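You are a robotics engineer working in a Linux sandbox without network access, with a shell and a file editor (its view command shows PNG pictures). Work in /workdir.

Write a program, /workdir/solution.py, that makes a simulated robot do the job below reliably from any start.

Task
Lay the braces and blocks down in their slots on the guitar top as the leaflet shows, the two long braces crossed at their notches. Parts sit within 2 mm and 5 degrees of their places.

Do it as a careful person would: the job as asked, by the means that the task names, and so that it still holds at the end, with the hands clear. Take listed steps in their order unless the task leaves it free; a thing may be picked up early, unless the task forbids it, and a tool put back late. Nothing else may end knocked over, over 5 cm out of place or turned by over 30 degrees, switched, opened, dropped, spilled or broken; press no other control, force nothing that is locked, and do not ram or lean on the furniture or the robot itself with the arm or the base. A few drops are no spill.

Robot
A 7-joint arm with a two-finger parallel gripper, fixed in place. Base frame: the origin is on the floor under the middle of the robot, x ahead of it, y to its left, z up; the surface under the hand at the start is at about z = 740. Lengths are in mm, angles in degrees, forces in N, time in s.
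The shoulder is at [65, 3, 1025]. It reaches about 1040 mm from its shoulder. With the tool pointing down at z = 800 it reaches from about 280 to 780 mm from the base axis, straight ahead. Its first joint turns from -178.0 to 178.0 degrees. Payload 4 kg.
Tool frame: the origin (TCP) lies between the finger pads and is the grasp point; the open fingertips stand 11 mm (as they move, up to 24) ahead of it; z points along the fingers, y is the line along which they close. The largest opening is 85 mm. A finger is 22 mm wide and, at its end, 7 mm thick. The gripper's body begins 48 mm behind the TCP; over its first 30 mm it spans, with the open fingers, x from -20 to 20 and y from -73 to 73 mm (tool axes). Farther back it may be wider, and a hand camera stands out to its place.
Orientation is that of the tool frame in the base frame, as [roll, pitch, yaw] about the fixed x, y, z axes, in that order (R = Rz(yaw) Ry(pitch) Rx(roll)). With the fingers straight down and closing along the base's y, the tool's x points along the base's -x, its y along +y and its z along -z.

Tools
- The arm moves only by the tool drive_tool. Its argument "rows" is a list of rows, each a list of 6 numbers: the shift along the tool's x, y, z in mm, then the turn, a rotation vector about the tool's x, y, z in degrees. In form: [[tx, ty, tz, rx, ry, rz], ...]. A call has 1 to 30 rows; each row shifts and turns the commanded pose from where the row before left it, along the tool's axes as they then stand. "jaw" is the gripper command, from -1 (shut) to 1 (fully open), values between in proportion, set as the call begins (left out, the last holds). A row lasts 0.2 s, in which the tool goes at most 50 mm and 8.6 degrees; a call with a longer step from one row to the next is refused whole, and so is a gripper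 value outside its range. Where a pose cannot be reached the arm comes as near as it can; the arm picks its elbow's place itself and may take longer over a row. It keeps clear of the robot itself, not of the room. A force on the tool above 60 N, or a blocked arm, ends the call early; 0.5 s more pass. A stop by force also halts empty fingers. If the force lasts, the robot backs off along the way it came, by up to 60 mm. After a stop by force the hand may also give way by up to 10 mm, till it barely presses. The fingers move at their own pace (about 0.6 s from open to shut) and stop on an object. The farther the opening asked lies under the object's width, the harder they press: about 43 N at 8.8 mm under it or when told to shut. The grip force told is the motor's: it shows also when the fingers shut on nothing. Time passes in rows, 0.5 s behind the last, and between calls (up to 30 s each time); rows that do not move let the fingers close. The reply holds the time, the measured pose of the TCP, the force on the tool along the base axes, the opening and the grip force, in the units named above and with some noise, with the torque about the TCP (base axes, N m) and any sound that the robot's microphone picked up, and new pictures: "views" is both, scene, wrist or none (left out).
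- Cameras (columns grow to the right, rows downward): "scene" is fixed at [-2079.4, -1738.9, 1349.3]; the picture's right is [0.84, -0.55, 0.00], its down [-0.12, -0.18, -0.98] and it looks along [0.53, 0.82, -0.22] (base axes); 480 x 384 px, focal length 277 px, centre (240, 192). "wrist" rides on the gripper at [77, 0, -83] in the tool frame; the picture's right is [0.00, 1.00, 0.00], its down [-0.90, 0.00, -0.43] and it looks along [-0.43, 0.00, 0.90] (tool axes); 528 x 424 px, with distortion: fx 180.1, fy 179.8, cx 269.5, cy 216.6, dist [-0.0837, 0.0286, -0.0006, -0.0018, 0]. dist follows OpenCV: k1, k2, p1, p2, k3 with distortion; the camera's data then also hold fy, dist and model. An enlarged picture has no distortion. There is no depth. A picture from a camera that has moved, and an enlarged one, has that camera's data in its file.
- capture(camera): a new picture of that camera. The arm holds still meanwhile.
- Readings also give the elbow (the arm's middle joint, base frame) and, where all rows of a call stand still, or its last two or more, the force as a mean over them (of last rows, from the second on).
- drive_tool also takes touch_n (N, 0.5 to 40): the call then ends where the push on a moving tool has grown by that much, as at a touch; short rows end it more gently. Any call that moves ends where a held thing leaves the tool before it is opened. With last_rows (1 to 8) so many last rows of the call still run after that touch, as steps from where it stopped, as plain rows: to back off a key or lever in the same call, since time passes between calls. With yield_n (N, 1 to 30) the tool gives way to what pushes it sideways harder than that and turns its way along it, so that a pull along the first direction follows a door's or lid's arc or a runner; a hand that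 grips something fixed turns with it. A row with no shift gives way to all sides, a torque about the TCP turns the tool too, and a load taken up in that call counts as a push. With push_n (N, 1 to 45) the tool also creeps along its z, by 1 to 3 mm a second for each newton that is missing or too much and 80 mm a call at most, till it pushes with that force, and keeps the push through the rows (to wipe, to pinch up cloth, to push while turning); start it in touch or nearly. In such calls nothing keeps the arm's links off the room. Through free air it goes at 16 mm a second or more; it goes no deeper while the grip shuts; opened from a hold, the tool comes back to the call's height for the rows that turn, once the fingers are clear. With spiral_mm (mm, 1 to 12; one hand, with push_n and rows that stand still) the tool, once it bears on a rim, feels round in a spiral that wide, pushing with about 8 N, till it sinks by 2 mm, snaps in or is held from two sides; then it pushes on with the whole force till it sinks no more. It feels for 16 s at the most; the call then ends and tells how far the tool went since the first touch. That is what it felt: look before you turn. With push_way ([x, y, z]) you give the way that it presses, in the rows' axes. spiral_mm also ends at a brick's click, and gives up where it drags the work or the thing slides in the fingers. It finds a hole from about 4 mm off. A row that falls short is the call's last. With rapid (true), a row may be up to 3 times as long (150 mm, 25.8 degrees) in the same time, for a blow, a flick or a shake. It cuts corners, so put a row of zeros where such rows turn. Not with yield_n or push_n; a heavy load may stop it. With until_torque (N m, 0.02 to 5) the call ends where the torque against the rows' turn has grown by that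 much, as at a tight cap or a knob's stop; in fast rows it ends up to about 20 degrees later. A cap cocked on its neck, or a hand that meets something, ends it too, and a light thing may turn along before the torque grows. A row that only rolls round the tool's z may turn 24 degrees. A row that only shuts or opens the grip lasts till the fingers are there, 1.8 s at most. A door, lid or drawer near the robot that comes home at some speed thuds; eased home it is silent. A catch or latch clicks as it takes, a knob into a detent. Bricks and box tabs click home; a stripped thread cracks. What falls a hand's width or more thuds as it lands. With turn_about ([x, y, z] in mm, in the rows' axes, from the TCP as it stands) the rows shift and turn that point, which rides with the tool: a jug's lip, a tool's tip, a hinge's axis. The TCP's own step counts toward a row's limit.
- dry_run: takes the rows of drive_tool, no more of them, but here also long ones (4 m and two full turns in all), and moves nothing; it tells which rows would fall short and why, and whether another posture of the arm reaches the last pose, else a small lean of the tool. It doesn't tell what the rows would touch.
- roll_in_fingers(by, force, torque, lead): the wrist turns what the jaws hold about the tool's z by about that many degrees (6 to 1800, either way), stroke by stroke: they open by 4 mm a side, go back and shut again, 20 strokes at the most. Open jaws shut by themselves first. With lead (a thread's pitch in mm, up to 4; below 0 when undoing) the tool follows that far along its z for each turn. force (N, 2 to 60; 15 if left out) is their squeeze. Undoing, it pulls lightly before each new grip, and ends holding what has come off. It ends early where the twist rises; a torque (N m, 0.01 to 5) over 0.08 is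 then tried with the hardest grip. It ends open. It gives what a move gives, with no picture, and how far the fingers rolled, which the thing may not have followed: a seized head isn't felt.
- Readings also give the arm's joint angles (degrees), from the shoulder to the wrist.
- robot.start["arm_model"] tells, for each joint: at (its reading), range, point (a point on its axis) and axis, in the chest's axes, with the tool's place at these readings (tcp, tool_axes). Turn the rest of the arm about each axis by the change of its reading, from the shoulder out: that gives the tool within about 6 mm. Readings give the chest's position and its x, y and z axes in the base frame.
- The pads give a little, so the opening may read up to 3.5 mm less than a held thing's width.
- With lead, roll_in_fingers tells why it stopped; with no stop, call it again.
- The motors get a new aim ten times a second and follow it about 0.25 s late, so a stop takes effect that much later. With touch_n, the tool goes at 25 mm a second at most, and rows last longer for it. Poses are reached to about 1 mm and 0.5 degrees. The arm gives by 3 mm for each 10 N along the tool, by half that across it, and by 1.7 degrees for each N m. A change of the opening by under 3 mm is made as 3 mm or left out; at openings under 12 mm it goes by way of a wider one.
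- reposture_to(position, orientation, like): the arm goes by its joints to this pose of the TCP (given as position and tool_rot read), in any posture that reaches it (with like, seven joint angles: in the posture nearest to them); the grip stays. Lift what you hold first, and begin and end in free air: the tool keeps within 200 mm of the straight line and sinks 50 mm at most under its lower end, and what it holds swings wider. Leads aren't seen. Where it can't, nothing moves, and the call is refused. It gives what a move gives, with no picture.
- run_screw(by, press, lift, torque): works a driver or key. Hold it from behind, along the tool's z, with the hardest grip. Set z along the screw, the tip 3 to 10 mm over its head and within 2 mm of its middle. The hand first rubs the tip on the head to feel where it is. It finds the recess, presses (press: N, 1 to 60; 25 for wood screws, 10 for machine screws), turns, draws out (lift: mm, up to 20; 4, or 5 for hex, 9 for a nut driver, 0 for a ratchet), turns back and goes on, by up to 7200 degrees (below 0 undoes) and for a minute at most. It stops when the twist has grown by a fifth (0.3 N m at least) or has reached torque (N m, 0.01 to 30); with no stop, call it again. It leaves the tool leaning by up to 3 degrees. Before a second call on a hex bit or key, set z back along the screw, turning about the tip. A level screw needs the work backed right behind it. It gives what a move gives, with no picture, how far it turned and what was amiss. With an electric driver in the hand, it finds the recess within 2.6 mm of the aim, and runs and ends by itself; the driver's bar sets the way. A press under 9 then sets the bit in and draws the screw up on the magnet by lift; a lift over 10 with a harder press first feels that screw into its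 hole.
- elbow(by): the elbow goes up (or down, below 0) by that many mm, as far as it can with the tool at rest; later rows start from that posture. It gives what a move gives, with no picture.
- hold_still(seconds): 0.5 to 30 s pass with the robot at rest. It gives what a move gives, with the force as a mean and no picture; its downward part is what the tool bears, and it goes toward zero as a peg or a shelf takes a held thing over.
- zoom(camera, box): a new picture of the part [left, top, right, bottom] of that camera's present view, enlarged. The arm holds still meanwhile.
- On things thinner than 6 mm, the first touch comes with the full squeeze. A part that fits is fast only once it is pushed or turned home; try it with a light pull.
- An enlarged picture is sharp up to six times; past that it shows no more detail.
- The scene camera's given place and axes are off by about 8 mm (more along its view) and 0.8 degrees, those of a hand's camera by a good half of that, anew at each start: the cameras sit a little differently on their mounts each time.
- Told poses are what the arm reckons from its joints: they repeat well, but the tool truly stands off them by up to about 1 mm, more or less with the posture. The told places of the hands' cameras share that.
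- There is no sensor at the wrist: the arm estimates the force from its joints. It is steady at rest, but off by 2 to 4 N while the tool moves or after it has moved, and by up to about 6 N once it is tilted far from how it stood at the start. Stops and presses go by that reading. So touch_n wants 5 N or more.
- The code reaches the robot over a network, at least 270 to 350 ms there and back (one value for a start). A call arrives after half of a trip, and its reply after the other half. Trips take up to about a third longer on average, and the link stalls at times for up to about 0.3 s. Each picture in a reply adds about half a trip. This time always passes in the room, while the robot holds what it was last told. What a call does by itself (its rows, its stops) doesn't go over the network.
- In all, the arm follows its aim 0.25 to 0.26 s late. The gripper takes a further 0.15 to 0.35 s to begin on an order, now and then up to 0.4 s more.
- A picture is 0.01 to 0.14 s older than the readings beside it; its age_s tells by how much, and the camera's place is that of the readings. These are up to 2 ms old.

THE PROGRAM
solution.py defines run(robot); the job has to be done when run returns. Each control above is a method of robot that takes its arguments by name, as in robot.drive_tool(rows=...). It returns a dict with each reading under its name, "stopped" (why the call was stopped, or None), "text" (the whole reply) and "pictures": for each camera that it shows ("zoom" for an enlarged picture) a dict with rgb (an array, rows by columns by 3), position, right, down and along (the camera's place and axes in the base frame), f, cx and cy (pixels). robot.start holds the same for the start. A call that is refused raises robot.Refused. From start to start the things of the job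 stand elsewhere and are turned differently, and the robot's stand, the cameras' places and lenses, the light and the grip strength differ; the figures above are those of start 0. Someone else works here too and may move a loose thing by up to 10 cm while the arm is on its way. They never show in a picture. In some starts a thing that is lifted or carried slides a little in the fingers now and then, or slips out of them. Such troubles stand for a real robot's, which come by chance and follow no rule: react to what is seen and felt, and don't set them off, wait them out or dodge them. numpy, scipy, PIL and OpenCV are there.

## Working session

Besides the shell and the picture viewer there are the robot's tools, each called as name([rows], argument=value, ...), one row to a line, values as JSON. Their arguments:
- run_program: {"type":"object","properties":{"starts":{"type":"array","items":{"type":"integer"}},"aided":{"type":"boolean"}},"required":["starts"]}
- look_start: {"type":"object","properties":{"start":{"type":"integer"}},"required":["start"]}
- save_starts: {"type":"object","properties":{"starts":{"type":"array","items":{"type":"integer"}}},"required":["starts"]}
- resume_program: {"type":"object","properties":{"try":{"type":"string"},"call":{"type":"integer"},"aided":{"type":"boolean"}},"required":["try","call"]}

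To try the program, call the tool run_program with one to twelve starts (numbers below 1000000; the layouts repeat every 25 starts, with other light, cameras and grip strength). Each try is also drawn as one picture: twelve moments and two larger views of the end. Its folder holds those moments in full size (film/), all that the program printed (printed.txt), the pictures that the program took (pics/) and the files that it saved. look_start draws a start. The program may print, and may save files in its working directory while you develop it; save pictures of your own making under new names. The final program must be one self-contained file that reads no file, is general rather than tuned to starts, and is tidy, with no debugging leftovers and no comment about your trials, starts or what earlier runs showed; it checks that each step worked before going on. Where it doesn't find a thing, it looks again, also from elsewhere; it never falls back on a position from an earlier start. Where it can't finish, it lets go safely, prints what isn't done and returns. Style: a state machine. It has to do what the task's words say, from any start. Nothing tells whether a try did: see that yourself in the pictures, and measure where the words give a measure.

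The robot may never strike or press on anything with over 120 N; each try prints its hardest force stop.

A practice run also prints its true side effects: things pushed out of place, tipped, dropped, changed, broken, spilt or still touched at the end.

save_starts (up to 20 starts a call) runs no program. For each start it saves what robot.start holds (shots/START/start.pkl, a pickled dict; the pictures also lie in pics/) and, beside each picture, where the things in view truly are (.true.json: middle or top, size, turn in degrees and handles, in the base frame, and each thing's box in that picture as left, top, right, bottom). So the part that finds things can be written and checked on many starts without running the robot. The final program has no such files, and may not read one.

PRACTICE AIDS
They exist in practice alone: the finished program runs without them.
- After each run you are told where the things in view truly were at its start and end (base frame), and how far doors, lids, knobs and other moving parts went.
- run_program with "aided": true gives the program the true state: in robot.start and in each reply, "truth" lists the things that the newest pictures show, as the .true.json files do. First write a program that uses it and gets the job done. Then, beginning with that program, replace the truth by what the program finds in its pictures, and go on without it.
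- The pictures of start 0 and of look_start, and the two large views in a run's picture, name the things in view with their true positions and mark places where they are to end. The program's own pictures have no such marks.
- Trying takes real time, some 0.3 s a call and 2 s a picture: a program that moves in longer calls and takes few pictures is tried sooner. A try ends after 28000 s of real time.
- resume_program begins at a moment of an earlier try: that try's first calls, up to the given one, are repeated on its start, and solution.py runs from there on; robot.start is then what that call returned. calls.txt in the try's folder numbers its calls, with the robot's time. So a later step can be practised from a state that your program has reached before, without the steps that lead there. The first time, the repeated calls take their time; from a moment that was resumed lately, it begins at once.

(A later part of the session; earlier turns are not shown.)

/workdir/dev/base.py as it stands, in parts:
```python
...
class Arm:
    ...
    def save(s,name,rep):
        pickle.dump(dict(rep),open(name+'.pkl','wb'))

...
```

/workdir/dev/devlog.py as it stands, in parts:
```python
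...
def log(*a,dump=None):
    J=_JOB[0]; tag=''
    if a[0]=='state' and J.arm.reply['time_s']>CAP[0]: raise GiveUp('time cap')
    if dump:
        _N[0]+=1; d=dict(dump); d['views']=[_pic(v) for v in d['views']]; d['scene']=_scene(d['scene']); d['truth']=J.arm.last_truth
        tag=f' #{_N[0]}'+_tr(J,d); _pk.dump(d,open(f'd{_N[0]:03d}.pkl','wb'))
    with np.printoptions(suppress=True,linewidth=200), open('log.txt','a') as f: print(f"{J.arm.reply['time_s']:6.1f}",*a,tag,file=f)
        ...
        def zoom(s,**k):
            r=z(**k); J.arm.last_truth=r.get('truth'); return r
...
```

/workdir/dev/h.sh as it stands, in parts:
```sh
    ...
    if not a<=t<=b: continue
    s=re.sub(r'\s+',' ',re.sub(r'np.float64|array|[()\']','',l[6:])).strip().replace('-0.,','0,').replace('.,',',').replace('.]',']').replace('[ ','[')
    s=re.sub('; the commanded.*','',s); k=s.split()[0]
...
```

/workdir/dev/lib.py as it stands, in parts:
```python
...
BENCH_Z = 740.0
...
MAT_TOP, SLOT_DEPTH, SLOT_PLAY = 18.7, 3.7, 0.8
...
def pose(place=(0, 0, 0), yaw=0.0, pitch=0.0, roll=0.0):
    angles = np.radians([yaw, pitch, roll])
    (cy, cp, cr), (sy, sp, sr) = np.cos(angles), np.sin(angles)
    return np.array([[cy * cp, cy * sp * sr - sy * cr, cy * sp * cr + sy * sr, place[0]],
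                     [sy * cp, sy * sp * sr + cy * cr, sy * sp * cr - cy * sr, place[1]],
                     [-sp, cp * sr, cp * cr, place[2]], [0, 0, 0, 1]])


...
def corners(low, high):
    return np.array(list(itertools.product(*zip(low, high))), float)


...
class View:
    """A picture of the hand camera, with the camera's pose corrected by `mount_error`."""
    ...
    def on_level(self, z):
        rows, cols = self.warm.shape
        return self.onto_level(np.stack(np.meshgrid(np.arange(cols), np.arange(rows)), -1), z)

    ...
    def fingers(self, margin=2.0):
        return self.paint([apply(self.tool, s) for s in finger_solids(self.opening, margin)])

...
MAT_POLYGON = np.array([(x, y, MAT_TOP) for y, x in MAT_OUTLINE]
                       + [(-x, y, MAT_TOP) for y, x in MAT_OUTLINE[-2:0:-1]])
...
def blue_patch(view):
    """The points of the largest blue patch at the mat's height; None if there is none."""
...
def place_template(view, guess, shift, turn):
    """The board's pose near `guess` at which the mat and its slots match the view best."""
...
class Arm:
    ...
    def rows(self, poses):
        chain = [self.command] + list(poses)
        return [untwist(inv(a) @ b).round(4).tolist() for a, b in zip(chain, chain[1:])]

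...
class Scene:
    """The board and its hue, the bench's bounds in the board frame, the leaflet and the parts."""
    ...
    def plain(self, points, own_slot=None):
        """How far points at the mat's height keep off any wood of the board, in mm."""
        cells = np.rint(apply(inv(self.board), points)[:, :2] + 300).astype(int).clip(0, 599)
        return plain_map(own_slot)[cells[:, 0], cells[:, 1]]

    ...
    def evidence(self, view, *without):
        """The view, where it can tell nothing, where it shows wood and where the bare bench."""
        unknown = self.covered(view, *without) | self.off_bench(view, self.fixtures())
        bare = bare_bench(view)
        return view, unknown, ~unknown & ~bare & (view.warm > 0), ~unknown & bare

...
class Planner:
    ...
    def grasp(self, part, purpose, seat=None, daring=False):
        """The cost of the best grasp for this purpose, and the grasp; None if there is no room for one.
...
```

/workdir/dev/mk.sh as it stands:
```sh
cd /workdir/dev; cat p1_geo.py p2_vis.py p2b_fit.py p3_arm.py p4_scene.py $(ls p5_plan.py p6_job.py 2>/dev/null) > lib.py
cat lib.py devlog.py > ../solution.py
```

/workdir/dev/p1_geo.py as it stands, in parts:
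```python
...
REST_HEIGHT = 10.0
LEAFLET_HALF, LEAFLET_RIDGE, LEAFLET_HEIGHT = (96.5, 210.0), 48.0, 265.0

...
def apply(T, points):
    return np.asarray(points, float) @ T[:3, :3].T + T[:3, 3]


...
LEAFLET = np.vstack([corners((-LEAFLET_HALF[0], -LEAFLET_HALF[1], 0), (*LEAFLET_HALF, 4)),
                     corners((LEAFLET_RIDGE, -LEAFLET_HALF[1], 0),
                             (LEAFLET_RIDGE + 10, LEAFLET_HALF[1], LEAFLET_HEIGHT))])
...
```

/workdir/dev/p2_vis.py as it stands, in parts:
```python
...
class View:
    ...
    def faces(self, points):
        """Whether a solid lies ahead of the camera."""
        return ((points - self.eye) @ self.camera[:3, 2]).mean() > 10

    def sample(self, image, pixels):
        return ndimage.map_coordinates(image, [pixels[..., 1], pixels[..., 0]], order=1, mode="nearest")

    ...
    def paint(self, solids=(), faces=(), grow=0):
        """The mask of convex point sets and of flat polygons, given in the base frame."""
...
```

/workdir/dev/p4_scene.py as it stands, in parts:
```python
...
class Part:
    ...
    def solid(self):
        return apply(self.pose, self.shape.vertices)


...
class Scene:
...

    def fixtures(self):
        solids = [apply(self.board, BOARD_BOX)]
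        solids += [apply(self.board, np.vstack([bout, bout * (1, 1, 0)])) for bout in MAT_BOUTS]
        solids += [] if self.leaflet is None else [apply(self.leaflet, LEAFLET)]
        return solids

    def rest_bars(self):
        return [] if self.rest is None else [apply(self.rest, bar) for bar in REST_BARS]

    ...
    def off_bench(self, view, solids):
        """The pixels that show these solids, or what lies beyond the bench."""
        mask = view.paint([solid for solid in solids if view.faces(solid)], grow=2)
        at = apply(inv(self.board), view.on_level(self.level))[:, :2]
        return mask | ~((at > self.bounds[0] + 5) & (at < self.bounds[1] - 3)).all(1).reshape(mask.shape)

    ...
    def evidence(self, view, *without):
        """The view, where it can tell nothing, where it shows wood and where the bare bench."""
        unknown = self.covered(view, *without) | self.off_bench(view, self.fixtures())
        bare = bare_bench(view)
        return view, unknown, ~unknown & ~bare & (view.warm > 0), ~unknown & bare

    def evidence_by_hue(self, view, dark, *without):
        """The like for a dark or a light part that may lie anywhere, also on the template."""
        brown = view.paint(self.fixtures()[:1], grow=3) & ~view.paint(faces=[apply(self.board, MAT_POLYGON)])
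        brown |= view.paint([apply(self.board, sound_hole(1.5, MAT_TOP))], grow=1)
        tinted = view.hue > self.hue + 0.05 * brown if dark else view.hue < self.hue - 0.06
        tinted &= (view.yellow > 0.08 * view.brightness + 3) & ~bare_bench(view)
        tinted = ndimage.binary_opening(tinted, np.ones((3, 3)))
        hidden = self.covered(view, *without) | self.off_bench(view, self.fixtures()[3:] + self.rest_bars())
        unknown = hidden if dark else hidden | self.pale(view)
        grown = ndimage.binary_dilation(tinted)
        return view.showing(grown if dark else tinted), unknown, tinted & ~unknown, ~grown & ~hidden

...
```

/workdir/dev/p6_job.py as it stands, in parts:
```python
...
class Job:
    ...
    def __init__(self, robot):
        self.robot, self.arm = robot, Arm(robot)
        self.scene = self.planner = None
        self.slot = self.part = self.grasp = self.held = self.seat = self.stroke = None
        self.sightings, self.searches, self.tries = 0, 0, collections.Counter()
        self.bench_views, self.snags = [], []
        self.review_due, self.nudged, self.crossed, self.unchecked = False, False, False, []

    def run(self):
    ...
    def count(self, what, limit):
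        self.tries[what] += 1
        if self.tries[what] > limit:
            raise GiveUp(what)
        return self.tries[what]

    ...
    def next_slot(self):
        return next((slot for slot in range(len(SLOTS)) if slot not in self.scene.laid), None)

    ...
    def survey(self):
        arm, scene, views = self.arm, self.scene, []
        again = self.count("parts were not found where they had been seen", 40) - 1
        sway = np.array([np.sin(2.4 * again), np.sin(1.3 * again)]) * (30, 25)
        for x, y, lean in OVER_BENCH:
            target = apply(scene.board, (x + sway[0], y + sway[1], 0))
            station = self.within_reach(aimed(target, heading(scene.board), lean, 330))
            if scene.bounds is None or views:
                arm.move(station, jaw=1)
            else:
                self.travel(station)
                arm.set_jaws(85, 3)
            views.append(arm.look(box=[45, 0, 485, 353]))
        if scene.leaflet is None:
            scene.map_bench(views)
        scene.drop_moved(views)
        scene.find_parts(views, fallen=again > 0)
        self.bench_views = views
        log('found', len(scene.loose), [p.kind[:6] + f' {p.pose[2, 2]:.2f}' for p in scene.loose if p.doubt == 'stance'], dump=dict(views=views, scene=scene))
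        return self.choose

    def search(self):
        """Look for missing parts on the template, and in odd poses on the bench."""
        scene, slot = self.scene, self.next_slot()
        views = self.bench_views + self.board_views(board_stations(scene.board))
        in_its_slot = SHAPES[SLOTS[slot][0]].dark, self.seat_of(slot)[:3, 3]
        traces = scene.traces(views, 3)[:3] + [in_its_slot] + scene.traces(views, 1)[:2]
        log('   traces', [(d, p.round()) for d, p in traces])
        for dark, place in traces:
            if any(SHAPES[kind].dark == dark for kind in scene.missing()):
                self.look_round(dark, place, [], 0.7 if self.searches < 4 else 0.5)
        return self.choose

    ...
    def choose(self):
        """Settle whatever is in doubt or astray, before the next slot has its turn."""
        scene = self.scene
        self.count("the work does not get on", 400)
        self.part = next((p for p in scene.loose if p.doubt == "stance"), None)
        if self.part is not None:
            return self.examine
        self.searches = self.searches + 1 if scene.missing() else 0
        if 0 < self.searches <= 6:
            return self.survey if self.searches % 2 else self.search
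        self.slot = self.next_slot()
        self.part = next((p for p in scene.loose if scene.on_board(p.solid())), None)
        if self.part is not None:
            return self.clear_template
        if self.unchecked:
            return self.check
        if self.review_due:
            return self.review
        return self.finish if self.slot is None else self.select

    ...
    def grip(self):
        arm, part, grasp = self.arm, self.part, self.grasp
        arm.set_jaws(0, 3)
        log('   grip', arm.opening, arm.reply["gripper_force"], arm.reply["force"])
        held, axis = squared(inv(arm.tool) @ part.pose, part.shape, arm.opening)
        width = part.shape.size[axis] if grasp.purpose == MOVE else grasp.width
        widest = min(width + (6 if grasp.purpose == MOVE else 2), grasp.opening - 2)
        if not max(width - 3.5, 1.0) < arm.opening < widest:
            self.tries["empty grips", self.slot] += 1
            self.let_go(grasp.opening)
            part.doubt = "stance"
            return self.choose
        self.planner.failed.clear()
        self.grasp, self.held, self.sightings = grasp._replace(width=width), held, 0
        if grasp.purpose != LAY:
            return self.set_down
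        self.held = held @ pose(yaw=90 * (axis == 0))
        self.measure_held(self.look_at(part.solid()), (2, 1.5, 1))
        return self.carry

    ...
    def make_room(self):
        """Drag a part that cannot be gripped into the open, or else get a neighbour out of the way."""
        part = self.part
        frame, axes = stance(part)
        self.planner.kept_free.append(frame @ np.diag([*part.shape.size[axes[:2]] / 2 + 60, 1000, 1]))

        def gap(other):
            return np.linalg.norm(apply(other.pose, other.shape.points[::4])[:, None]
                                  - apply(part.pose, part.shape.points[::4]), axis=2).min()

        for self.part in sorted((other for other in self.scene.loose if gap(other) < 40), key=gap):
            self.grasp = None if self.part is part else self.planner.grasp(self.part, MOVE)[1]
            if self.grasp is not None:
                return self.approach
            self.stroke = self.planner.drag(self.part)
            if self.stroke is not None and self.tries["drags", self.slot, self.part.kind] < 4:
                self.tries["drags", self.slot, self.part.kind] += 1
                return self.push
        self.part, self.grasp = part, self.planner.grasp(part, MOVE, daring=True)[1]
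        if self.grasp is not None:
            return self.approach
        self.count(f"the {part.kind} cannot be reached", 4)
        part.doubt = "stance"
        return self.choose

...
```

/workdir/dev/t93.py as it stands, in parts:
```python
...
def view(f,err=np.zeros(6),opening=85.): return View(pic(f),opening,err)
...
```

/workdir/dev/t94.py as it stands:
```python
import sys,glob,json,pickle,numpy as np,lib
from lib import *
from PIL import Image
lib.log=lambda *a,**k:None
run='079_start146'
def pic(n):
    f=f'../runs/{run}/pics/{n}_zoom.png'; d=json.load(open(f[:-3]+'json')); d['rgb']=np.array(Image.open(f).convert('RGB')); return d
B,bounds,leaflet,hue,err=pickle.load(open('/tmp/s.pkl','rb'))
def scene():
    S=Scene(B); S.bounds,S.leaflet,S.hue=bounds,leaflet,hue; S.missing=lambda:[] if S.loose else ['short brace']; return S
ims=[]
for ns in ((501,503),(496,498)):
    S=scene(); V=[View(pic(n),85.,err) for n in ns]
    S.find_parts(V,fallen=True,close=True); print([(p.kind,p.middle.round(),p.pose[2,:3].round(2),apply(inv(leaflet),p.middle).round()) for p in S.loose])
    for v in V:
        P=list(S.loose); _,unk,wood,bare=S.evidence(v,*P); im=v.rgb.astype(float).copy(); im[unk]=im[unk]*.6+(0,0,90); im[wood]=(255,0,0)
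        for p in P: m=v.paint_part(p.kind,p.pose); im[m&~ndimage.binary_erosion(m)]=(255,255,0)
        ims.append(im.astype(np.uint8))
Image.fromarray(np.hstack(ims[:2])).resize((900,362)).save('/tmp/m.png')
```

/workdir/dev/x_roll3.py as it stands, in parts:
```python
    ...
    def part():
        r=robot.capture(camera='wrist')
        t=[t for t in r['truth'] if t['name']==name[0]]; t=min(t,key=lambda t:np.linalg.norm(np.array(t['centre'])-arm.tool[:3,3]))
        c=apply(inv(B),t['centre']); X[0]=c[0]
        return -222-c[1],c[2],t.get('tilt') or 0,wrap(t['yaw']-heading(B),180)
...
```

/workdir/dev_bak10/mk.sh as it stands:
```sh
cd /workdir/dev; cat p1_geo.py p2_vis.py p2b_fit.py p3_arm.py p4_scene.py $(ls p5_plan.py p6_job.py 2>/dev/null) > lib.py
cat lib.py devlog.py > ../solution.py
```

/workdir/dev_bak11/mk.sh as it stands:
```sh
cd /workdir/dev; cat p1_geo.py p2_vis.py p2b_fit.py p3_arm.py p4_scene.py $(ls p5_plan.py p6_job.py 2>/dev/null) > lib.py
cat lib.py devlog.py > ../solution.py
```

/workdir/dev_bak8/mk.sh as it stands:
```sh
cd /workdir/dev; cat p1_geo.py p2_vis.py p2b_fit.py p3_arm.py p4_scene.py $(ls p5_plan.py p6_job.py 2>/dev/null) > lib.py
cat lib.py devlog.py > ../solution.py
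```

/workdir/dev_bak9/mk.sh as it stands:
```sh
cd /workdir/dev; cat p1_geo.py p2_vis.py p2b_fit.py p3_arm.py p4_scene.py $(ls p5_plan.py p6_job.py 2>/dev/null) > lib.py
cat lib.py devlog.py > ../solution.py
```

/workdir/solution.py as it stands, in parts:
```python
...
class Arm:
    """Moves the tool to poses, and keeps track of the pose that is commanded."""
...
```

View /tmp/m.png

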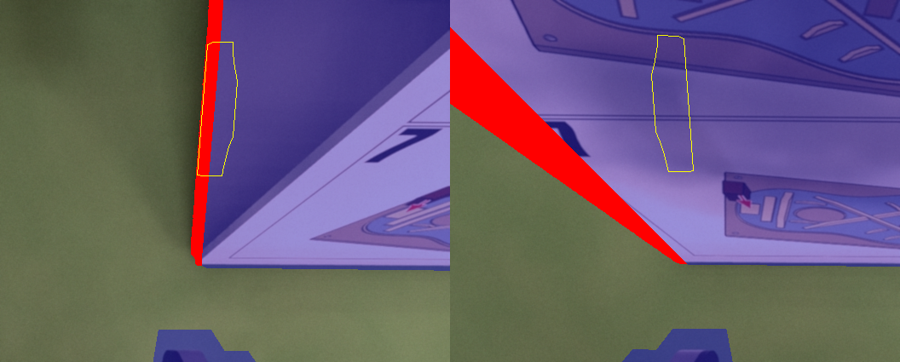

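```bash
cd /workdir; cp -r dev dev_bak12; cd dev; grep -A12 "def project" p2_vis.py | head -16; grep -n "faces(" p[1-6]*.py | cut -c1-150; python3 - <<'EOF'
def sub(f,old,new):
    t=open(f).read(); assert t.count(old)==1,(f,old); open(f,'w').write(t.replace(old,new))
sub('p2_vis.py','''    def sample(self, image, pixels):''','''    def ahead(self, points):
        """What lies ahead of the camera of a convex solid."""
        depth = (points - self.eye) @ self.camera[:3, 2] - 10
        front, back = points[depth > 0], points[depth <= 0]
        share = depth[depth > 0, None] / (depth[depth > 0, None] - depth[depth <= 0])
        return np.vstack([front, (front[:, None] + share[..., None] * (back - front[:, None])).reshape(-1, 3)])

    def sample(self, image, pixels):''')
sub('p4_scene.py','''        mask = view.paint([solid for solid in solids if view.faces(solid)], grow=2)
''','''        mask = view.paint([solid for solid in map(view.ahead, solids) if len(solid)], grow=2)
''')
sub('p4_scene.py','''    def fixtures(self):
''','''    def fixtures(self, margin=0.0):
        """The board, the mat's two bouts, and the leaflet with a margin for the doubt about its place."""
''')
sub('p4_scene.py','''        solids += [] if self.leaflet is None else [apply(self.leaflet, LEAFLET)]
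        return solids
''','''        leaflet = np.vstack([LEAFLET, LEAFLET + margin * np.sign(LEAFLET - (LEAFLET_RIDGE + 5, 0, 0))])
        return solids + ([] if self.leaflet is None else [apply(self.leaflet, leaflet[ConvexHull(leaflet).vertices])])
''')
sub('p4_scene.py','self.off_bench(view, self.fixtures())','self.off_bench(view, self.fixtures(LEAFLET_DOUBT))')
sub('p4_scene.py','self.off_bench(view, self.fixtures()[3:] + self.rest_bars())','self.off_bench(view, self.fixtures(LEAFLET_DOUBT)[3:] + self.rest_bars())')
sub('p1_geo.py','LEAFLET_HALF, LEAFLET_RIDGE, LEAFLET_HEIGHT = (96.5, 210.0), 48.0, 265.0','LEAFLET_HALF, LEAFLET_RIDGE, LEAFLET_HEIGHT, LEAFLET_DOUBT = (96.5, 210.0), 48.0, 265.0, 7.0')
sub('p4_scene.py','''        leaflet = np.vstack([LEAFLET, LEAFLET + margin * np.sign(LEAFLET - (LEAFLET_RIDGE + 5, 0, 0))])
        return solids + ([] if self.leaflet is None else [apply(self.leaflet, leaflet[ConvexHull(leaflet).vertices])])
''','''        leaflet = LEAFLET + margin * np.sign(LEAFLET - (LEAFLET_RIDGE + 5, 0, 0))
        return solids + ([] if self.leaflet is None else [apply(self.leaflet, leaflet)])
''')
sub('p6_job.py','''        self.bench_views = views
''','''        self.bench_views, self.surveyed = views, again > 0
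''')
sub('p6_job.py','''        self.review_due, self.nudged, self.crossed, self.unchecked = False, False, False, []
''','''        self.review_due = self.nudged = self.crossed = self.surveyed = False
''')
sub('p6_job.py','''        self.bench_views, self.snags = [], []
''','''        self.bench_views, self.snags, self.unchecked = [], [], []
''')
sub('p6_job.py','''        scene, slot = self.scene, self.next_slot()
        views = self.bench_views''','''        scene, slot, self.surveyed = self.scene, self.next_slot(), False
        views = self.bench_views''')
sub('p6_job.py','return self.survey if self.searches % 2 else self.search','return self.search if self.surveyed else self.survey')
sub('p6_job.py','''        self.grasp, self.held, self.sightings = grasp._replace(width=width), held, 0
''','''        self.grasp, self.held, self.sightings, self.surveyed = grasp._replace(width=width), held, 0, False
''')
sub('p6_job.py','''        self.count(f"the {part.kind} cannot be reached", 4)
        part.doubt = "stance"
''','''        if self.count(f"the {part.kind} cannot be reached", 6) % 2:
            part.doubt = "stance"
        else:
            self.scene.loose.remove(part)  # it may have been mistaken for a part that lies elsewhere
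''')
EOF
sh mk.sh; python3 t94.py; grep -n reposture ../runs/079_start162/calls.txt | tr '\n' ';'; for s in 143 144; do grep -c reposture ../runs/079_start$s/calls.txt; done
```

```text
    def project(self, points, camera=None):
        camera = self.camera if camera is None else camera
        local = (np.asarray(points, float) - camera[:3, 3]) @ camera[:3, :3]
        flat = local[..., :2] / np.maximum(local[..., 2:], 2.0)
        if self.dist.any():
            k1, k2, p1, p2 = self.dist[:4]
            x, y = flat[..., 0], flat[..., 1]
            r = np.minimum(x * x + y * y, 5.0)
            gain = 1 + k1 * r + k2 * r * r
            flat = np.stack([x * gain + 2 * p1 * x * y + p2 * (r + 2 * x * x),
                             y * gain + 2 * p2 * x * y + p1 * (r + 2 * y * y)], -1)
        return np.clip(flat * self.focal + self.centre, -2e4, 2e4)

p2_vis.py:65:    def faces(self, points):
p4_scene.py:147:            if view.faces(part.solid()):
p4_scene.py:153:        mask = view.paint([solid for solid in solids if view.faces(solid)], grow=2)
p4_scene.py:313:                        if view.faces(points) and view.inside(view.project(points), 8).mean() > 0.3]
[]
[]
2:2 8.1 s reposture_to;214:214 428.4 s reposture_to;1
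1
```

View /tmp/m.png

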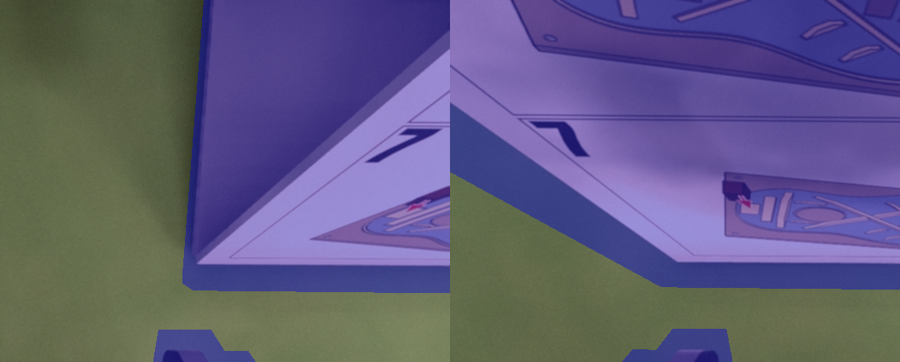

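```bash
cd /workdir/dev; sed -i 's/self.camera\[:3, 2\] - 10$/self.camera[:3, 2] - 25/' p2_vis.py; grep -A2 "def ahead" p2_vis.py | tail -1; python3 - <<'EOF'
import re,itertools
for s in (162,143,144):
    L=[l.split() for l in open(f'../runs/079_start{s}/calls.txt') if l.strip()]
    out=[];
    for k,g in itertools.groupby(L,key=lambda l:l[3]):
        g=list(g)
        if k=='drive_tool' and len(g)>14: out.append(f'{g[0][0]}+{len(g)}@{float(g[0][1]):.0f}')
    print(s,out)
    # runs of look-only stretches
    t=''.join(l[3][0] for l in L); print('  looks',[(m.start()+1,len(m[0])//2) for m in re.finditer('(?:dz){8,}',t)])
EOF
awk '{print $1,$2,substr($4,1,1)}' ../runs/079_start162/calls.txt | sed -n '204,216p' | tr '\n' ';'
```

```text
        depth = (points - self.eye) @ self.camera[:3, 2] - 25
162 ['69+22@144', '98+15@208', '157+15@331', '185+16@375', '312+16@611', '341+15@662', '369+15@709', '397+15@755', '425+15@801', '454+15@853', '482+15@897', '510+15@943', '538+15@989', '570+15@1042', '599+17@1094', '629+15@1145', '664+15@1202']
  looks [(18, 9), (133, 8), (216, 18), (263, 8), (678, 9)]
143 ['44+15@98', '72+15@142', '124+15@229', '152+15@274', '180+15@319', '208+15@363', '236+15@407', '265+15@457', '293+15@501', '321+15@545', '349+15@591', '381+15@643', '410+53@694', '560+15@1095', '588+19@1140', '650+15@1249', '690+15@1323']
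  looks [(18, 9), (487, 9), (534, 9), (704, 9)]
144 ['451+15@996', '530+15@1131', '558+15@1179', '619+15@1280', '653+15@1334', '775+15@1587', '809+15@1641', '837+15@1689', '869+15@1744', '898+16@1796', '933+15@1853', '961+15@1903']
  looks [(18, 8), (35, 43), (122, 45), (213, 44), (315, 58), (674, 30)]
204 410.0 d;205 410.3 z;206 411.5 d;207 414.9 d;208 415.9 d;209 416.9 d;210 418.7 d;211 419.0 z;212 422.8 d;213 425.8 d;214 428.4 r;215 430.8 d;216 433.0 d;
```

```bash
cd /workdir/dev; sh mk.sh; cat >> ../solution.py <<'EOF'
_note=Arm.note
def note(self,reply):
    if _JOB and reply.get('stopped') and 'as much as was asked' not in reply['stopped']: self.reply=reply; log('STOPPED',reply['stopped'][:110],reply['force'])
    return _note(self,reply)
Arm.note=note
EOF
```

```text
(no output)
```

run_program(starts=[144,146,143,162], aided=true)

```text
start 144: the program ran to its end; ended at 2456 s after 1170 calls; force stops 0; side effects: none; picture: runs/080_start144/film.png
truly, at the start (base frame, mm): long lower brace middle [202.0, 626.0, 748.0], turned 41.0 degrees; long upper brace middle [610.0, 239.0, 748.0], turned 54.0 degrees; thick brace middle [187.0, 673.0, 749.0], turned 45.0 degrees; tone bar middle [576.0, 27.0, 747.0], turned 69.0 degrees; tone bar middle [611.0, 454.0, 747.0], turned -50.0 degrees; short brace middle [557.0, 79.0, 745.0], turned 42.0 degrees; short brace middle [488.0, 187.0, 745.0], turned 40.0 degrees; short brace middle [113.0, 648.0, 745.0], turned 48.0 degrees; short brace middle [671.0, 206.0, 745.0], turned 46.0 degrees; short brace middle [165.0, 742.0, 745.0], turned 73.0 degrees; neck block middle [733.0, 192.0, 760.0], turned 139.0 degrees; tail block middle [644.0, 130.0, 760.0], turned 41.0 degrees
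truly, at the end (base frame, mm): long lower brace middle [381.0, 415.0, 763.0], turned -3.0 degrees; long upper brace middle [367.0, 402.0, 763.0], turned -87.0 degrees; thick brace middle [271.0, 512.0, 764.0], turned 45.0 degrees; tone bar middle [458.0, 350.0, 762.0], turned 21.0 degrees; tone bar middle [467.0, 309.0, 762.0], turned 21.0 degrees; short brace middle [259.0, 450.0, 760.0], turned 135.0 degrees; short brace middle [332.0, 523.0, 760.0], turned 135.0 degrees; short brace middle [483.0, 445.0, 760.0], turned 87.0 degrees; short brace middle [332.0, 348.0, 760.0], turned 3.0 degrees; short brace middle [434.0, 449.0, 760.0], turned 87.0 degrees; short brace middle [337.0, 299.0, 760.0], turned 3.0 degrees; flat strip middle [254.0, 529.0, 759.0], turned 45.0 degrees; neck block middle [234.0, 548.0, 775.0], turned -135.0 degrees; tail block middle [503.0, 280.0, 775.0], turned 45.0 degrees; bridge plate middle [412.0, 371.0, 757.0], turned 45.0 degrees; square cleat middle [440.0, 255.0, 758.0], turned 0.0 degrees
All braces and blocks lie in their slots.

start 146: the program ran to its end; ended at 2457 s after 1166 calls; force stops 0; side effects: br short2 on the floor; picture: runs/080_start146/film.png
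truly, at the start (base frame, mm): long lower brace middle [530.0, 337.0, 748.0], turned -2.0 degrees; long upper brace middle [496.0, -168.0, 748.0], turned -1.0 degrees; thick brace middle [548.0, 373.0, 749.0], turned 3.0 degrees; tone bar middle [370.0, -273.0, 747.0], turned -112.0 degrees; tone bar middle [674.0, -386.0, 747.0], turned 136.0 degrees; short brace middle [454.0, -215.0, 745.0], turned 22.0 degrees; short brace middle [342.0, 368.0, 745.0], turned -27.0 degrees; short brace middle [442.0, -263.0, 745.0], turned -34.0 degrees; short brace middle [567.0, 456.0, 745.0], turned 4.0 degrees; short brace middle [644.0, -209.0, 745.0], turned 3.0 degrees; short brace middle [733.0, 394.0, 745.0], turned -16.0 degrees; flat strip middle [621.0, 575.0, 744.0], turned 13.0 degrees; neck block middle [710.0, -285.0, 760.0], turned 18.0 degrees; tail block middle [602.0, -307.0, 760.0], turned -172.0 degrees; bridge plate middle [367.0, 423.0, 752.0], turned 26.0 degrees; plate rest middle [367.0, 423.0, 745.0], turned 26.0 degrees
truly, at the end (base frame, mm): long lower brace middle [530.0, 337.0, 748.0], turned -2.0 degrees; long upper brace middle [496.0, -168.0, 748.0], turned -1.0 degrees; thick brace middle [548.0, 373.0, 749.0], turned 3.0 degrees; tone bar middle [455.0, -335.0, 747.0], turned -90.0 degrees; tone bar middle [674.0, -386.0, 747.0], turned 136.0 degrees; short brace middle [573.0, 61.0, 760.0], turned 42.0 degrees; short brace middle [451.0, 184.0, 760.0], turned 90.0 degrees; short brace middle [431.0, 61.0, 760.0], turned -42.0 degrees; short brace middle [555.0, 184.0, 760.0], turned 90.0 degrees; short brace middle [400.0, 22.0, 760.0], turned -42.0 degrees; flat strip middle [503.0, 244.0, 759.0], turned 0.0 degrees; neck block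 middle [710.0, -285.0, 760.0], turned 18.0 degrees; tail block middle [602.0, -307.0, 760.0], turned -172.0 degrees; bridge plate middle [504.0, 20.0, 757.0], turned 0.0 degrees; square cleat middle [441.0, -81.0, 758.0], turned -45.0 degrees
The short brace has slipped out of the fingers.
Not finished: the short brace was not found. Not laid: short brace, thick brace, tone bar, tone bar, long lower brace, long upper brace, tail block, neck block

start 143: the program ran to its end; ended at 1040 s after 602 calls; force stops 0; side effects: none; picture: runs/080_start143/film.png
truly, at the start (base frame, mm): long lower brace middle [435.0, 247.0, 748.0], turned 1.0 degrees; long upper brace middle [422.0, -293.0, 748.0], turned 12.0 degrees; thick brace middle [506.0, 284.0, 749.0], turned 0.0 degrees; tone bar middle [558.0, -418.0, 747.0], turned 12.0 degrees; tone bar middle [726.0, -249.0, 747.0], turned 143.0 degrees; short brace middle [364.0, -393.0, 745.0], turned 19.0 degrees; short brace middle [438.0, -375.0, 745.0], turned -2.0 degrees; short brace middle [649.0, -366.0, 745.0], turned -31.0 degrees; short brace middle [682.0, 300.0, 745.0], turned -15.0 degrees; flat strip middle [617.0, 428.0, 744.0], turned -67.0 degrees; neck block middle [593.0, -530.0, 760.0], turned 45.0 degrees; tail block middle [409.0, -509.0, 760.0], turned 4.0 degrees; square cleat middle [442.0, -416.0, 743.0], turned -72.0 degrees
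truly, at the end (base frame, mm): long lower brace middle [463.0, -26.0, 763.0], turned -48.0 degrees; long upper brace middle [443.0, -27.0, 763.0], turned -132.0 degrees; thick brace middle [453.0, 120.0, 764.0], turned 0.0 degrees; tone bar middle [449.0, -161.0, 762.0], turned -24.0 degrees; tone bar middle [470.0, -127.0, 762.0], turned 156.0 degrees; short brace middle [350.0, -77.0, 760.0], turned -42.0 degrees; short brace middle [505.0, 85.0, 760.0], turned 90.0 degrees; short brace middle [524.0, -39.0, 760.0], turned 42.0 degrees; short brace middle [381.0, -39.0, 760.0], turned -42.0 degrees; short brace middle [401.0, 84.0, 760.0], turned 90.0 degrees; short brace middle [556.0, -77.0, 760.0], turned -138.0 degrees; flat strip middle [453.0, 144.0, 759.0], turned -180.0 degrees; neck block middle [453.0, 172.0, 775.0], turned 180.0 degrees; tail block middle [453.0, -207.0, 775.0], turned 0.0 degrees; bridge plate middle [453.0, -80.0, 757.0], turned 1.0 degrees; square cleat middle [391.0, -182.0, 758.0], turned -45.0 degrees
All braces and blocks lie in their slots.

start 162: the program ran to its end; ended at 1256 s after 700 calls; force stops 0; side effects: none; picture: runs/080_start162/film.png
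truly, at the start (base frame, mm): long lower brace middle [140.0, 636.0, 748.0], turned 47.0 degrees; long upper brace middle [513.0, 195.0, 748.0], turned 48.0 degrees; thick brace middle [108.0, 672.0, 749.0], turned 47.0 degrees; tone bar middle [744.0, 209.0, 747.0], turned 172.0 degrees; tone bar middle [652.0, 384.0, 747.0], turned 111.0 degrees; short brace middle [444.0, 51.0, 745.0], turned 43.0 degrees; short brace middle [22.0, 675.0, 745.0], turned 63.0 degrees; short brace middle [76.0, 710.0, 745.0], turned 41.0 degrees; short brace middle [591.0, 213.0, 745.0], turned 62.0 degrees; short brace middle [153.0, 798.0, 745.0], turned 53.0 degrees; flat strip middle [60.0, 804.0, 744.0], turned -171.0 degrees; neck block middle [621.0, 100.0, 760.0], turned -119.0 degrees; tail block middle [626.0, 188.0, 760.0], turned -123.0 degrees; bridge plate middle [-51.0, 551.0, 752.0], turned 52.0 degrees; square cleat middle [487.0, -8.0, 743.0], turned -89.0 degrees; plate rest middle [-51.0, 551.0, 745.0], turned 52.0 degrees
truly, at the end (base frame, mm): long lower brace middle [310.0, 415.0, 763.0], turned -3.0 degrees; long upper brace middle [296.0, 401.0, 763.0], turned -87.0 degrees; thick brace middle [201.0, 511.0, 764.0], turned 45.0 degrees; tone bar middle [387.0, 349.0, 762.0], turned -159.0 degrees; tone bar middle [395.0, 309.0, 762.0], turned -159.0 degrees; short brace middle [262.0, 523.0, 760.0], turned 135.0 degrees; short brace middle [189.0, 449.0, 760.0], turned 135.0 degrees; short brace middle [412.0, 445.0, 760.0], turned -92.0 degrees; short brace middle [262.0, 348.0, 760.0], turned 3.0 degrees; short brace middle [363.0, 450.0, 760.0], turned -93.0 degrees; short brace middle [266.0, 299.0, 760.0], turned 3.0 degrees; flat strip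 middle [183.0, 528.0, 759.0], turned -135.0 degrees; neck block middle [164.0, 549.0, 775.0], turned -134.0 degrees; tail block middle [431.0, 280.0, 775.0], turned -134.0 degrees; bridge plate middle [341.0, 370.0, 757.0], turned 45.0 degrees; square cleat middle [369.0, 254.0, 758.0], turned -90.0 degrees
The short brace has slipped out of the fingers.
The short brace has slipped out of the fingers.
All braces and blocks lie in their slots.
```

```bash
cd /workdir/dev; grep -E "found|SLOT|examined|traces|strays|STOPPED|TROUBLE|GIVEUP|state (survey|search)" ../runs/080_start144/log.txt | sed 's/array(//g; s/np.float64//g; s/  */ /g; s/\. / /g' | cut -c1-125 | head -34; echo; grep -B9 -A3 -m1 "TROUBLE" ../runs/080_start146/log.txt | sed 's/  */ /g' | cut -c1-150; grep -h STOPPED ../runs/080_*/log.txt | cut -c1-140
```

```text
 41.6 state survey 
 67.2 found 10 [] #1
 67.2 state survey 
 115.2 found 11 ['short -0.04'] #2
 139.1 examined [('short brace', [-0.01, -0.03, 1 ]), [ 64., -28., -5.])), ('flat strip', [-0., -1., 0.]), [ 7., 10., -1.]))]
 139.1 state search 
 164.3 traces [(False, [111., 841., 750.])), (False, [671., 323., 748.])), (False, [552., 162., 748.])), (False, [253., 529.,
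 184.1 strays [('tone ', 11300, 0.68), ('tone ', 11299, 0.68), ('tone ', 11114, 0.72), ('tone ', 11116, 0.72), ('tone ', 1061
 207.1 strays [('long ', 8915, 0.95), ('short', 4641, 0.91), ('short', 4542, 0.86), ('short', 4258, 0.89), ('long ', 5700, 0.
 227.2 strays [('short', -242, 0.21), ('short', -325, 0.2), ('short', -574, 0.13), ('short', -439, 0.22), ('short', -400, 0.1
 242.6 strays [('short', -179, 0.0), ('short', -210, 0.0), ('short', -210, 0.0), ('short', -464, 0.0), ('short', -518, 0.0)] 
 255.0 strays [('short', 2385, 1.0), ('short', 2248, 0.96), ('short', 606, 0.91), ('short', 700, 1.0), ('short', 577, 0.99), 
 266.2 strays [] 
 273.6 examined [('long lower brace', [ 0., -0., 1.]), [26., 35., 0.])), ('short brace', [-0., -0., 1.]), [ -23., -182., -2.]
 286.2 examined [('tone bar', [-0 , 0.03, 1 ]), [40., 3., 7.]))] #12
 286.2 state survey 
 315.5 found 12 ['short -0.52', 'flat s 0.00', 'short -0.64', 'short 1.00'] #13
 352.3 examined [] #14
 362.9 examined [('long lower brace', [-0., 0., 1.]), [-16., -22., -0.])), ('short brace', [-0., -0., 1.]), [ 45., -53., -3.]
 375.4 examined [('short brace', [ 0.02, 0.47, -0.88]), [-30., -20., -1.])), ('tone bar', [ 0.02, 0.99, -0.12]), [-33., -15.,
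 375.4 state search 
 400.5 traces [(False, [164., 742., 747.])), (False, [ 64., 661., 746.])), (False, [571., 17., 747.])), (False, [253., 529., 
 419.7 strays [('short', 4583, 0.94), ('short', 3311, 0.73), ('short', 2897, 0.66), ('short', 2936, 0.68), ('short', 2476, 0.
 434.9 strays [('short', 5887, 0.97), ('short', 3476, 0.74), ('short', 3433, 0.72), ('short', 3628, 0.76), ('short', 3427, 0.
 450.8 strays [('flat ', 1693, 0.43), ('flat ', 218, 0.32), ('flat ', 202, 0.27), ('flat ', 1061, 0.36), ('flat ', -3292, 0.0
 466.8 strays [('flat ', -1098, 0.0), ('flat ', -1132, 0.0), ('flat ', -1187, 0.0), ('flat ', -1192, 0.0), ('flat ', -1359, 0
 480.4 strays [('flat ', 1779, 0.46), ('flat ', 199, 0.32), ('flat ', 172, 0.27), ('flat ', 910, 0.34), ('flat ', -1480, 0.22
 497.7 strays [('flat ', -2255, 0.14), ('flat ', -2398, 0.14), ('flat ', -3624, 0.14), ('flat ', -3419, 0.14)] 
 497.7 state survey 
 526.0 found 13 ['short -1.00', 'flat s 0.00', 'short -0.44', 'short 1.00'] #24
 563.4 examined [] #25
 574.0 examined [('long lower brace', [-0., 0., 1.]), [-20., -27., -0.])), ('short brace', [-0., -0., 1.]), [ 41., -58., -3.]
 586.7 examined [] #27
 586.7 state search 

 459.0 state approach 
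 463.6 at [50, 35, -5, 100, 4, 45, -84] 
 463.6 look [-0.25 -1.36 0.89] 1.0 #32
 471.2 down [-0.33 -0.37 -0.2 0.3 0.1 0.15] None 
 471.2 state grip 
 473.3 grip 6.9 26.0 [1.2, 2.9, 0.7] 
 473.3 inhand [-0.06 -0.3 0.07] 1.0 6.9 #33 truth [-0.8 0.4 -0.8] -0 tilt 0
 473.3 state carry 
 476.9 STOPPED stopped in row 9: the held thing left the tool; the commanded pose is now the measured one [-0.2, 0.6, -1.9] 
 476.9 TROUBLE stopped in row 9: the held thing left the tool; the commanded pose is now the measured one 
 476.9 state recover 
 476.9 opening 0.0 [376. 216. 817.] 
 484.2 state choose 
 476.9 STOPPED stopped in row 9: the held thing left the tool; the commanded pose is now the measured one [-0.2, 0.6, -1.9] 
 391.7 STOPPED stopped in row 1: the held thing left the tool; the commanded pose is now the measured one [1.8, -1.1, -0.3] 
 623.4 STOPPED stopped in row 12: the held thing left the tool; the commanded pose is now the measured one [2.1, -1.9, 3.0] 
```

```bash
cd /workdir/dev; sed -n 1,58p p2_vis.py; cat dl.py | head -20; cat > t95.py <<'EOF'
import sys,pickle,numpy as np,lib
from lib import *
from PIL import Image
lib.log=lambda *a,**k:None
def load(f):
    D=pickle.load(open(f,'rb')); s=D['scene']; S=Scene(s['board']); S.bounds,S.leaflet,S.rest,S.hue=s['bounds'],s['leaflet'],s['rest'],s['hue']
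    return D,S,[View(p,p['opening'],p['err']) for p in D['views']]
if __name__=='__main__':
    D,S,V=load(f'../runs/{sys.argv[1]}/d001.pkl'); rows=[]
    for i in map(int,sys.argv[2:]):
        v=V[i]; _,unk,wood,bare=S.evidence(v); im=np.zeros_like(v.rgb,np.uint8); im[unk]=(0,0,120); im[wood]=(255,0,0); im[bare]=(0,120,0)
        rows.append(np.hstack([v.rgb.astype(np.uint8),im]))
    I=Image.fromarray(np.vstack(rows)); I.thumbnail((900,800)); I.save('/tmp/m.png')
EOF
python3 t95.py 080_start144 3 5
```

```text
# ------------------------------------------------------------------ pictures
class View:
    """A picture of the hand camera, with the camera's pose corrected by `mount_error`."""

    def __init__(self, picture, opening, mount_error):
        self.rgb = np.asarray(picture["rgb"], np.float32)
        self.focal = np.array([picture["f"], picture.get("fy", picture["f"])], float)
        self.centre = np.array([picture["cx"], picture["cy"]], float) - 0.5
        self.dist = np.asarray(picture.get("dist", np.zeros(5)), float)
        u, _, vt = np.linalg.svd(np.array([picture[k] for k in ("right", "down", "along")], float).T)
        told = np.eye(4)
        told[:3, :3], told[:3, 3] = u @ vt, picture["position"]
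        self.tool, self.opening = told @ inv(MOUNT), opening
        self.correct(mount_error)
        red, green, blue = np.moveaxis(cv2.GaussianBlur(self.rgb, (0, 0), 0.8), 2, 0)
        self.warm, self.yellow = red - green, red - blue
        self.woodiness = self.warm / (red + green + 10)
        self.blueness = (blue - np.maximum(red, green)) / (blue + green + 10)
        self.brightness, self.hue = green, self.warm / np.maximum(self.yellow, 1)
        self.contrast = self.warm

    def showing(self, mask):
        """This view, with the mask for what stands out in it."""
        view = copy.copy(self)
        view.contrast = cv2.GaussianBlur(40 * mask.astype(np.float32), (0, 0), 0.8)
        return view

    def correct(self, mount_error):
        self.camera = self.tool @ MOUNT @ twist(mount_error)
        self.eye = self.camera[:3, 3]

    def displace(self, by):
        self.tool, self.camera = by @ self.tool, by @ self.camera
        self.eye = self.camera[:3, 3]

    def project(self, points, camera=None):
        camera = self.camera if camera is None else camera
        local = (np.asarray(points, float) - camera[:3, 3]) @ camera[:3, :3]
        flat = local[..., :2] / np.maximum(local[..., 2:], 2.0)
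        if self.dist.any():
            k1, k2, p1, p2 = self.dist[:4]
            x, y = flat[..., 0], flat[..., 1]
            r = np.minimum(x * x + y * y, 5.0)
            gain = 1 + k1 * r + k2 * r * r
            flat = np.stack([x * gain + 2 * p1 * x * y + p2 * (r + 2 * x * x),
                             y * gain + 2 * p2 * x * y + p1 * (r + 2 * y * y)], -1)
        return np.clip(flat * self.focal + self.centre, -2e4, 2e4)

    def onto_level(self, pixels, z):
        """Where the rays of these pixels meet the height z."""
        flat = (np.asarray(pixels, float).reshape(-1, 2) - self.centre) / self.focal
        if self.dist.any():
            flat = cv2.undistortPoints(flat[:, None], np.eye(3), self.dist)[:, 0]
        rays = np.c_[flat, np.ones(len(flat))] @ self.camera[:3, :3].T
        return self.eye + rays * ((z - self.eye[2]) / np.minimum(rays[:, 2:], -0.05))

    def on_level(self, z):
        rows, cols = self.warm.shape
from lib import *
import json,glob,pickle
def load(f,err,opening=85):
    d=json.load(open(f[:-4]+'.json')); d['rgb']=cv2.imread(f)[:,:,::-1]; return View(d,opening,err)
def draw(v,kind,T,im=None,col=(255,0,255),k=1):
    im=cv2.resize(v.rgb.astype(np.uint8)[:,:,::-1],None,fx=k,fy=k,interpolation=cv2.INTER_CUBIC) if im is None else im
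    for f in SHAPES[kind].faces: cv2.polylines(im,[np.rint(((v.project(apply(T,f))+.5)*k-.5)*16).astype(np.int32)],True,col,1,cv2.LINE_AA,4)
    return im
def sheet(ims,n,path='../pics/a.png',size=None):
    if size: ims=[cv2.resize(i,size,interpolation=cv2.INTER_AREA) for i in ims]
    ims=list(ims)+[ims[0]*0]*(-len(ims)%n); cv2.imwrite(path,np.vstack([np.hstack(ims[i:i+n]) for i in range(0,len(ims),n)]))
def truth(s):
    th={}
    for c in ('scene','wrist'):
        for t in json.load(open(f'../shots/{s%25}/pics/000_{c}.true.json'))['things']: th[(t['name'],tuple(t['centre']))]=t
    return list(th.values())
def loadd(f):
    D=pickle.load(open(f,'rb')); D['views']=[View(d,d['opening'],d['err']) for d in D['views']]; s=D['scene']; S=Scene(s['board']); S.bounds,S.leaflet,S.rest=s['bounds'],s['leaflet'],s['rest']; S.hue=s.get('hue')
    for k,T,sure in s['loose']: S.loose.append(Part(k,T)); S.loose[-1].doubt=sure
    S.laid={i:Part(*v) for i,v in s['laid'].items()}; D['scene']=S; return D
```

View /tmp/m.png

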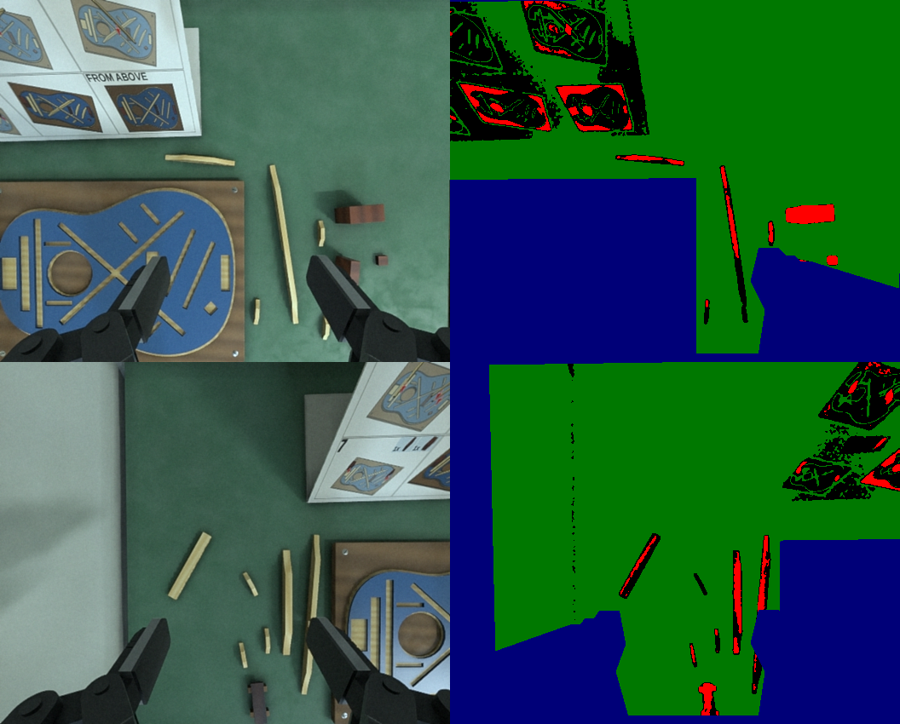

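```bash
cd /workdir/dev; grep -A16 "^def blue_patch" p*.py | grep -v "^probe" | cut -d- -f3- | cut -c1-130 | head -18; cat > t96.py <<'EOF'
import sys,glob,json,pickle,re,numpy as np,lib
from lib import *
from PIL import Image
from multiprocessing import Pool
lib.log=lambda *a,**k:None
runs={}
for r in sorted(glob.glob('../runs/0*_start*')):
    fs=sorted(glob.glob(r+'/pics/*zoom.png'),key=lambda f:int(f.split('/')[-1].split('_')[0]))
    if len(fs)>14 and int(r.split('/')[-1][:3])>=20 and int(fs[0].split('/')[-1].split('_')[0])<8: runs[int(r.split('start')[1])]=fs
def one(s):
    f=runs[s][0]; d=json.load(open(f[:-3]+'json')); d['rgb']=np.array(Image.open(f).convert('RGB')); v=View(d,85.,np.zeros(6))
    patch=blue_patch(v)
    if patch is None: return None
    B=place_template(v,pose((*cv2.minAreaRect(patch)[0],BENCH_Z),0),60,np.arange(-180,180,4.0)); S=Scene(B); fx=S.fixtures(); free=~v.fingers()
    board=v.paint(fx[:1]); er=lambda m:ndimage.binary_erosion(m,iterations=2)
    wood=er(board&~v.paint(fx[1:3],grow=2))&free
    mat=(S.plain(v.on_level(740+MAT_TOP))>4).reshape(board.shape)&er(v.paint(faces=[apply(B,MAT_POLYGON)]))&free
    bench=v.paint([apply(B,corners((-150,-330,0),(200,330,1)))])&~v.paint(fx[:1],grow=4)&free
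    return s,[np.median(v.rgb[m],0) for m in (wood,mat,bench)]
if __name__=='__main__':
    R=[r for r in Pool(2).map(one,sorted(runs)) if r]; pickle.dump((R,runs),open('/tmp/cast.pkl','wb'))
    s=np.array([r[0] for r in R]); C=np.array([r[1] for r in R]); L=np.log(C[...,[0,2]]/C[...,[1]]); print(len(s),'median',np.median(C,0))
    L0=np.median(L,0); print('log ratios',L0.round(3)); L-=L0; print('std',L.std(0).round(3)); print('resid',(L-L.mean(1,keepdims=True)).std(0).round(3))
    o=np.argsort(L[:,:,0].mean(1))
    for i in list(o[:7])+list(o[-3:]): print(s[i],L[i,:,0].round(2),L[i,:,1].round(2),C[i,:,1])
    o=np.argsort(L[:,:,1].mean(1)); print([(int(s[i]),L[i].mean(0).round(2).tolist()) for i in list(o[:3])+list(o[-5:])])
EOF
time python3 t96.py
```

```text
p2_vis.py:def blue_patch(view):

















152 median [[125.5  92.   62. ]
 [ 70.   96.  124. ]
 [ 88.  104.   74.5]]
log ratios [[ 0.321 -0.411]
 [-0.301  0.244]
 [-0.17  -0.347]]
std [[0.037 0.038]
 [0.042 0.033]
 [0.043 0.036]]
resid [[0.009 0.007]
 [0.012 0.009]
 [0.012 0.008]]
144 [-0.22 -0.22 -0.24] [0.13 0.12 0.13] [90. 91. 98.]
81 [-0.12 -0.14 -0.12] [0.14 0.13 0.13] [ 93.  96. 108.]
117 [-0.08 -0.07 -0.09] [0.07 0.05 0.07] [118. 125. 129.]
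90 [-0.05 -0.07 -0.07] [0.01 0.02 0.01] [75. 80. 80.]
118 [-0.07 -0.06 -0.06] [0.05 0.03 0.04] [ 90.  96. 105.]
114 [-0.05 -0.07 -0.06] [0.05 0.03 0.03] [85. 87. 92.]
10 [-0.07 -0.05 -0.06] [0.04 0.03 0.04] [124. 121. 129.]
80 [0.07 0.07 0.11] [-0.04 -0.02 -0.02] [ 96. 101. 111.]
34 [0.08 0.08 0.1 ] [-0.05 -0.05 -0.07] [81. 84. 88.]
146 [0.1  0.13 0.11] [-0.01 -0.04 -0.02] [104. 115. 133.]
[(57, [0.03999999910593033, -0.07000000029802322]), (96, [0.029999999329447746, -0.05999999865889549]), (34, [0.07999999821186066, -0.05999999865889549]), (101, [0.0, 0.09000000357627869]), (94, [-0.029999999329447746, 0.10000000149011612]), (144, [-0.23000000417232513, 0.12999999523162842]), (81, [-0.11999999731779099, 0.12999999523162842]), (93, [-0.019999999552965164, 0.12999999523162842])]
real	0m44.771s
user	1m25.930s
sys	0m0.932s
```

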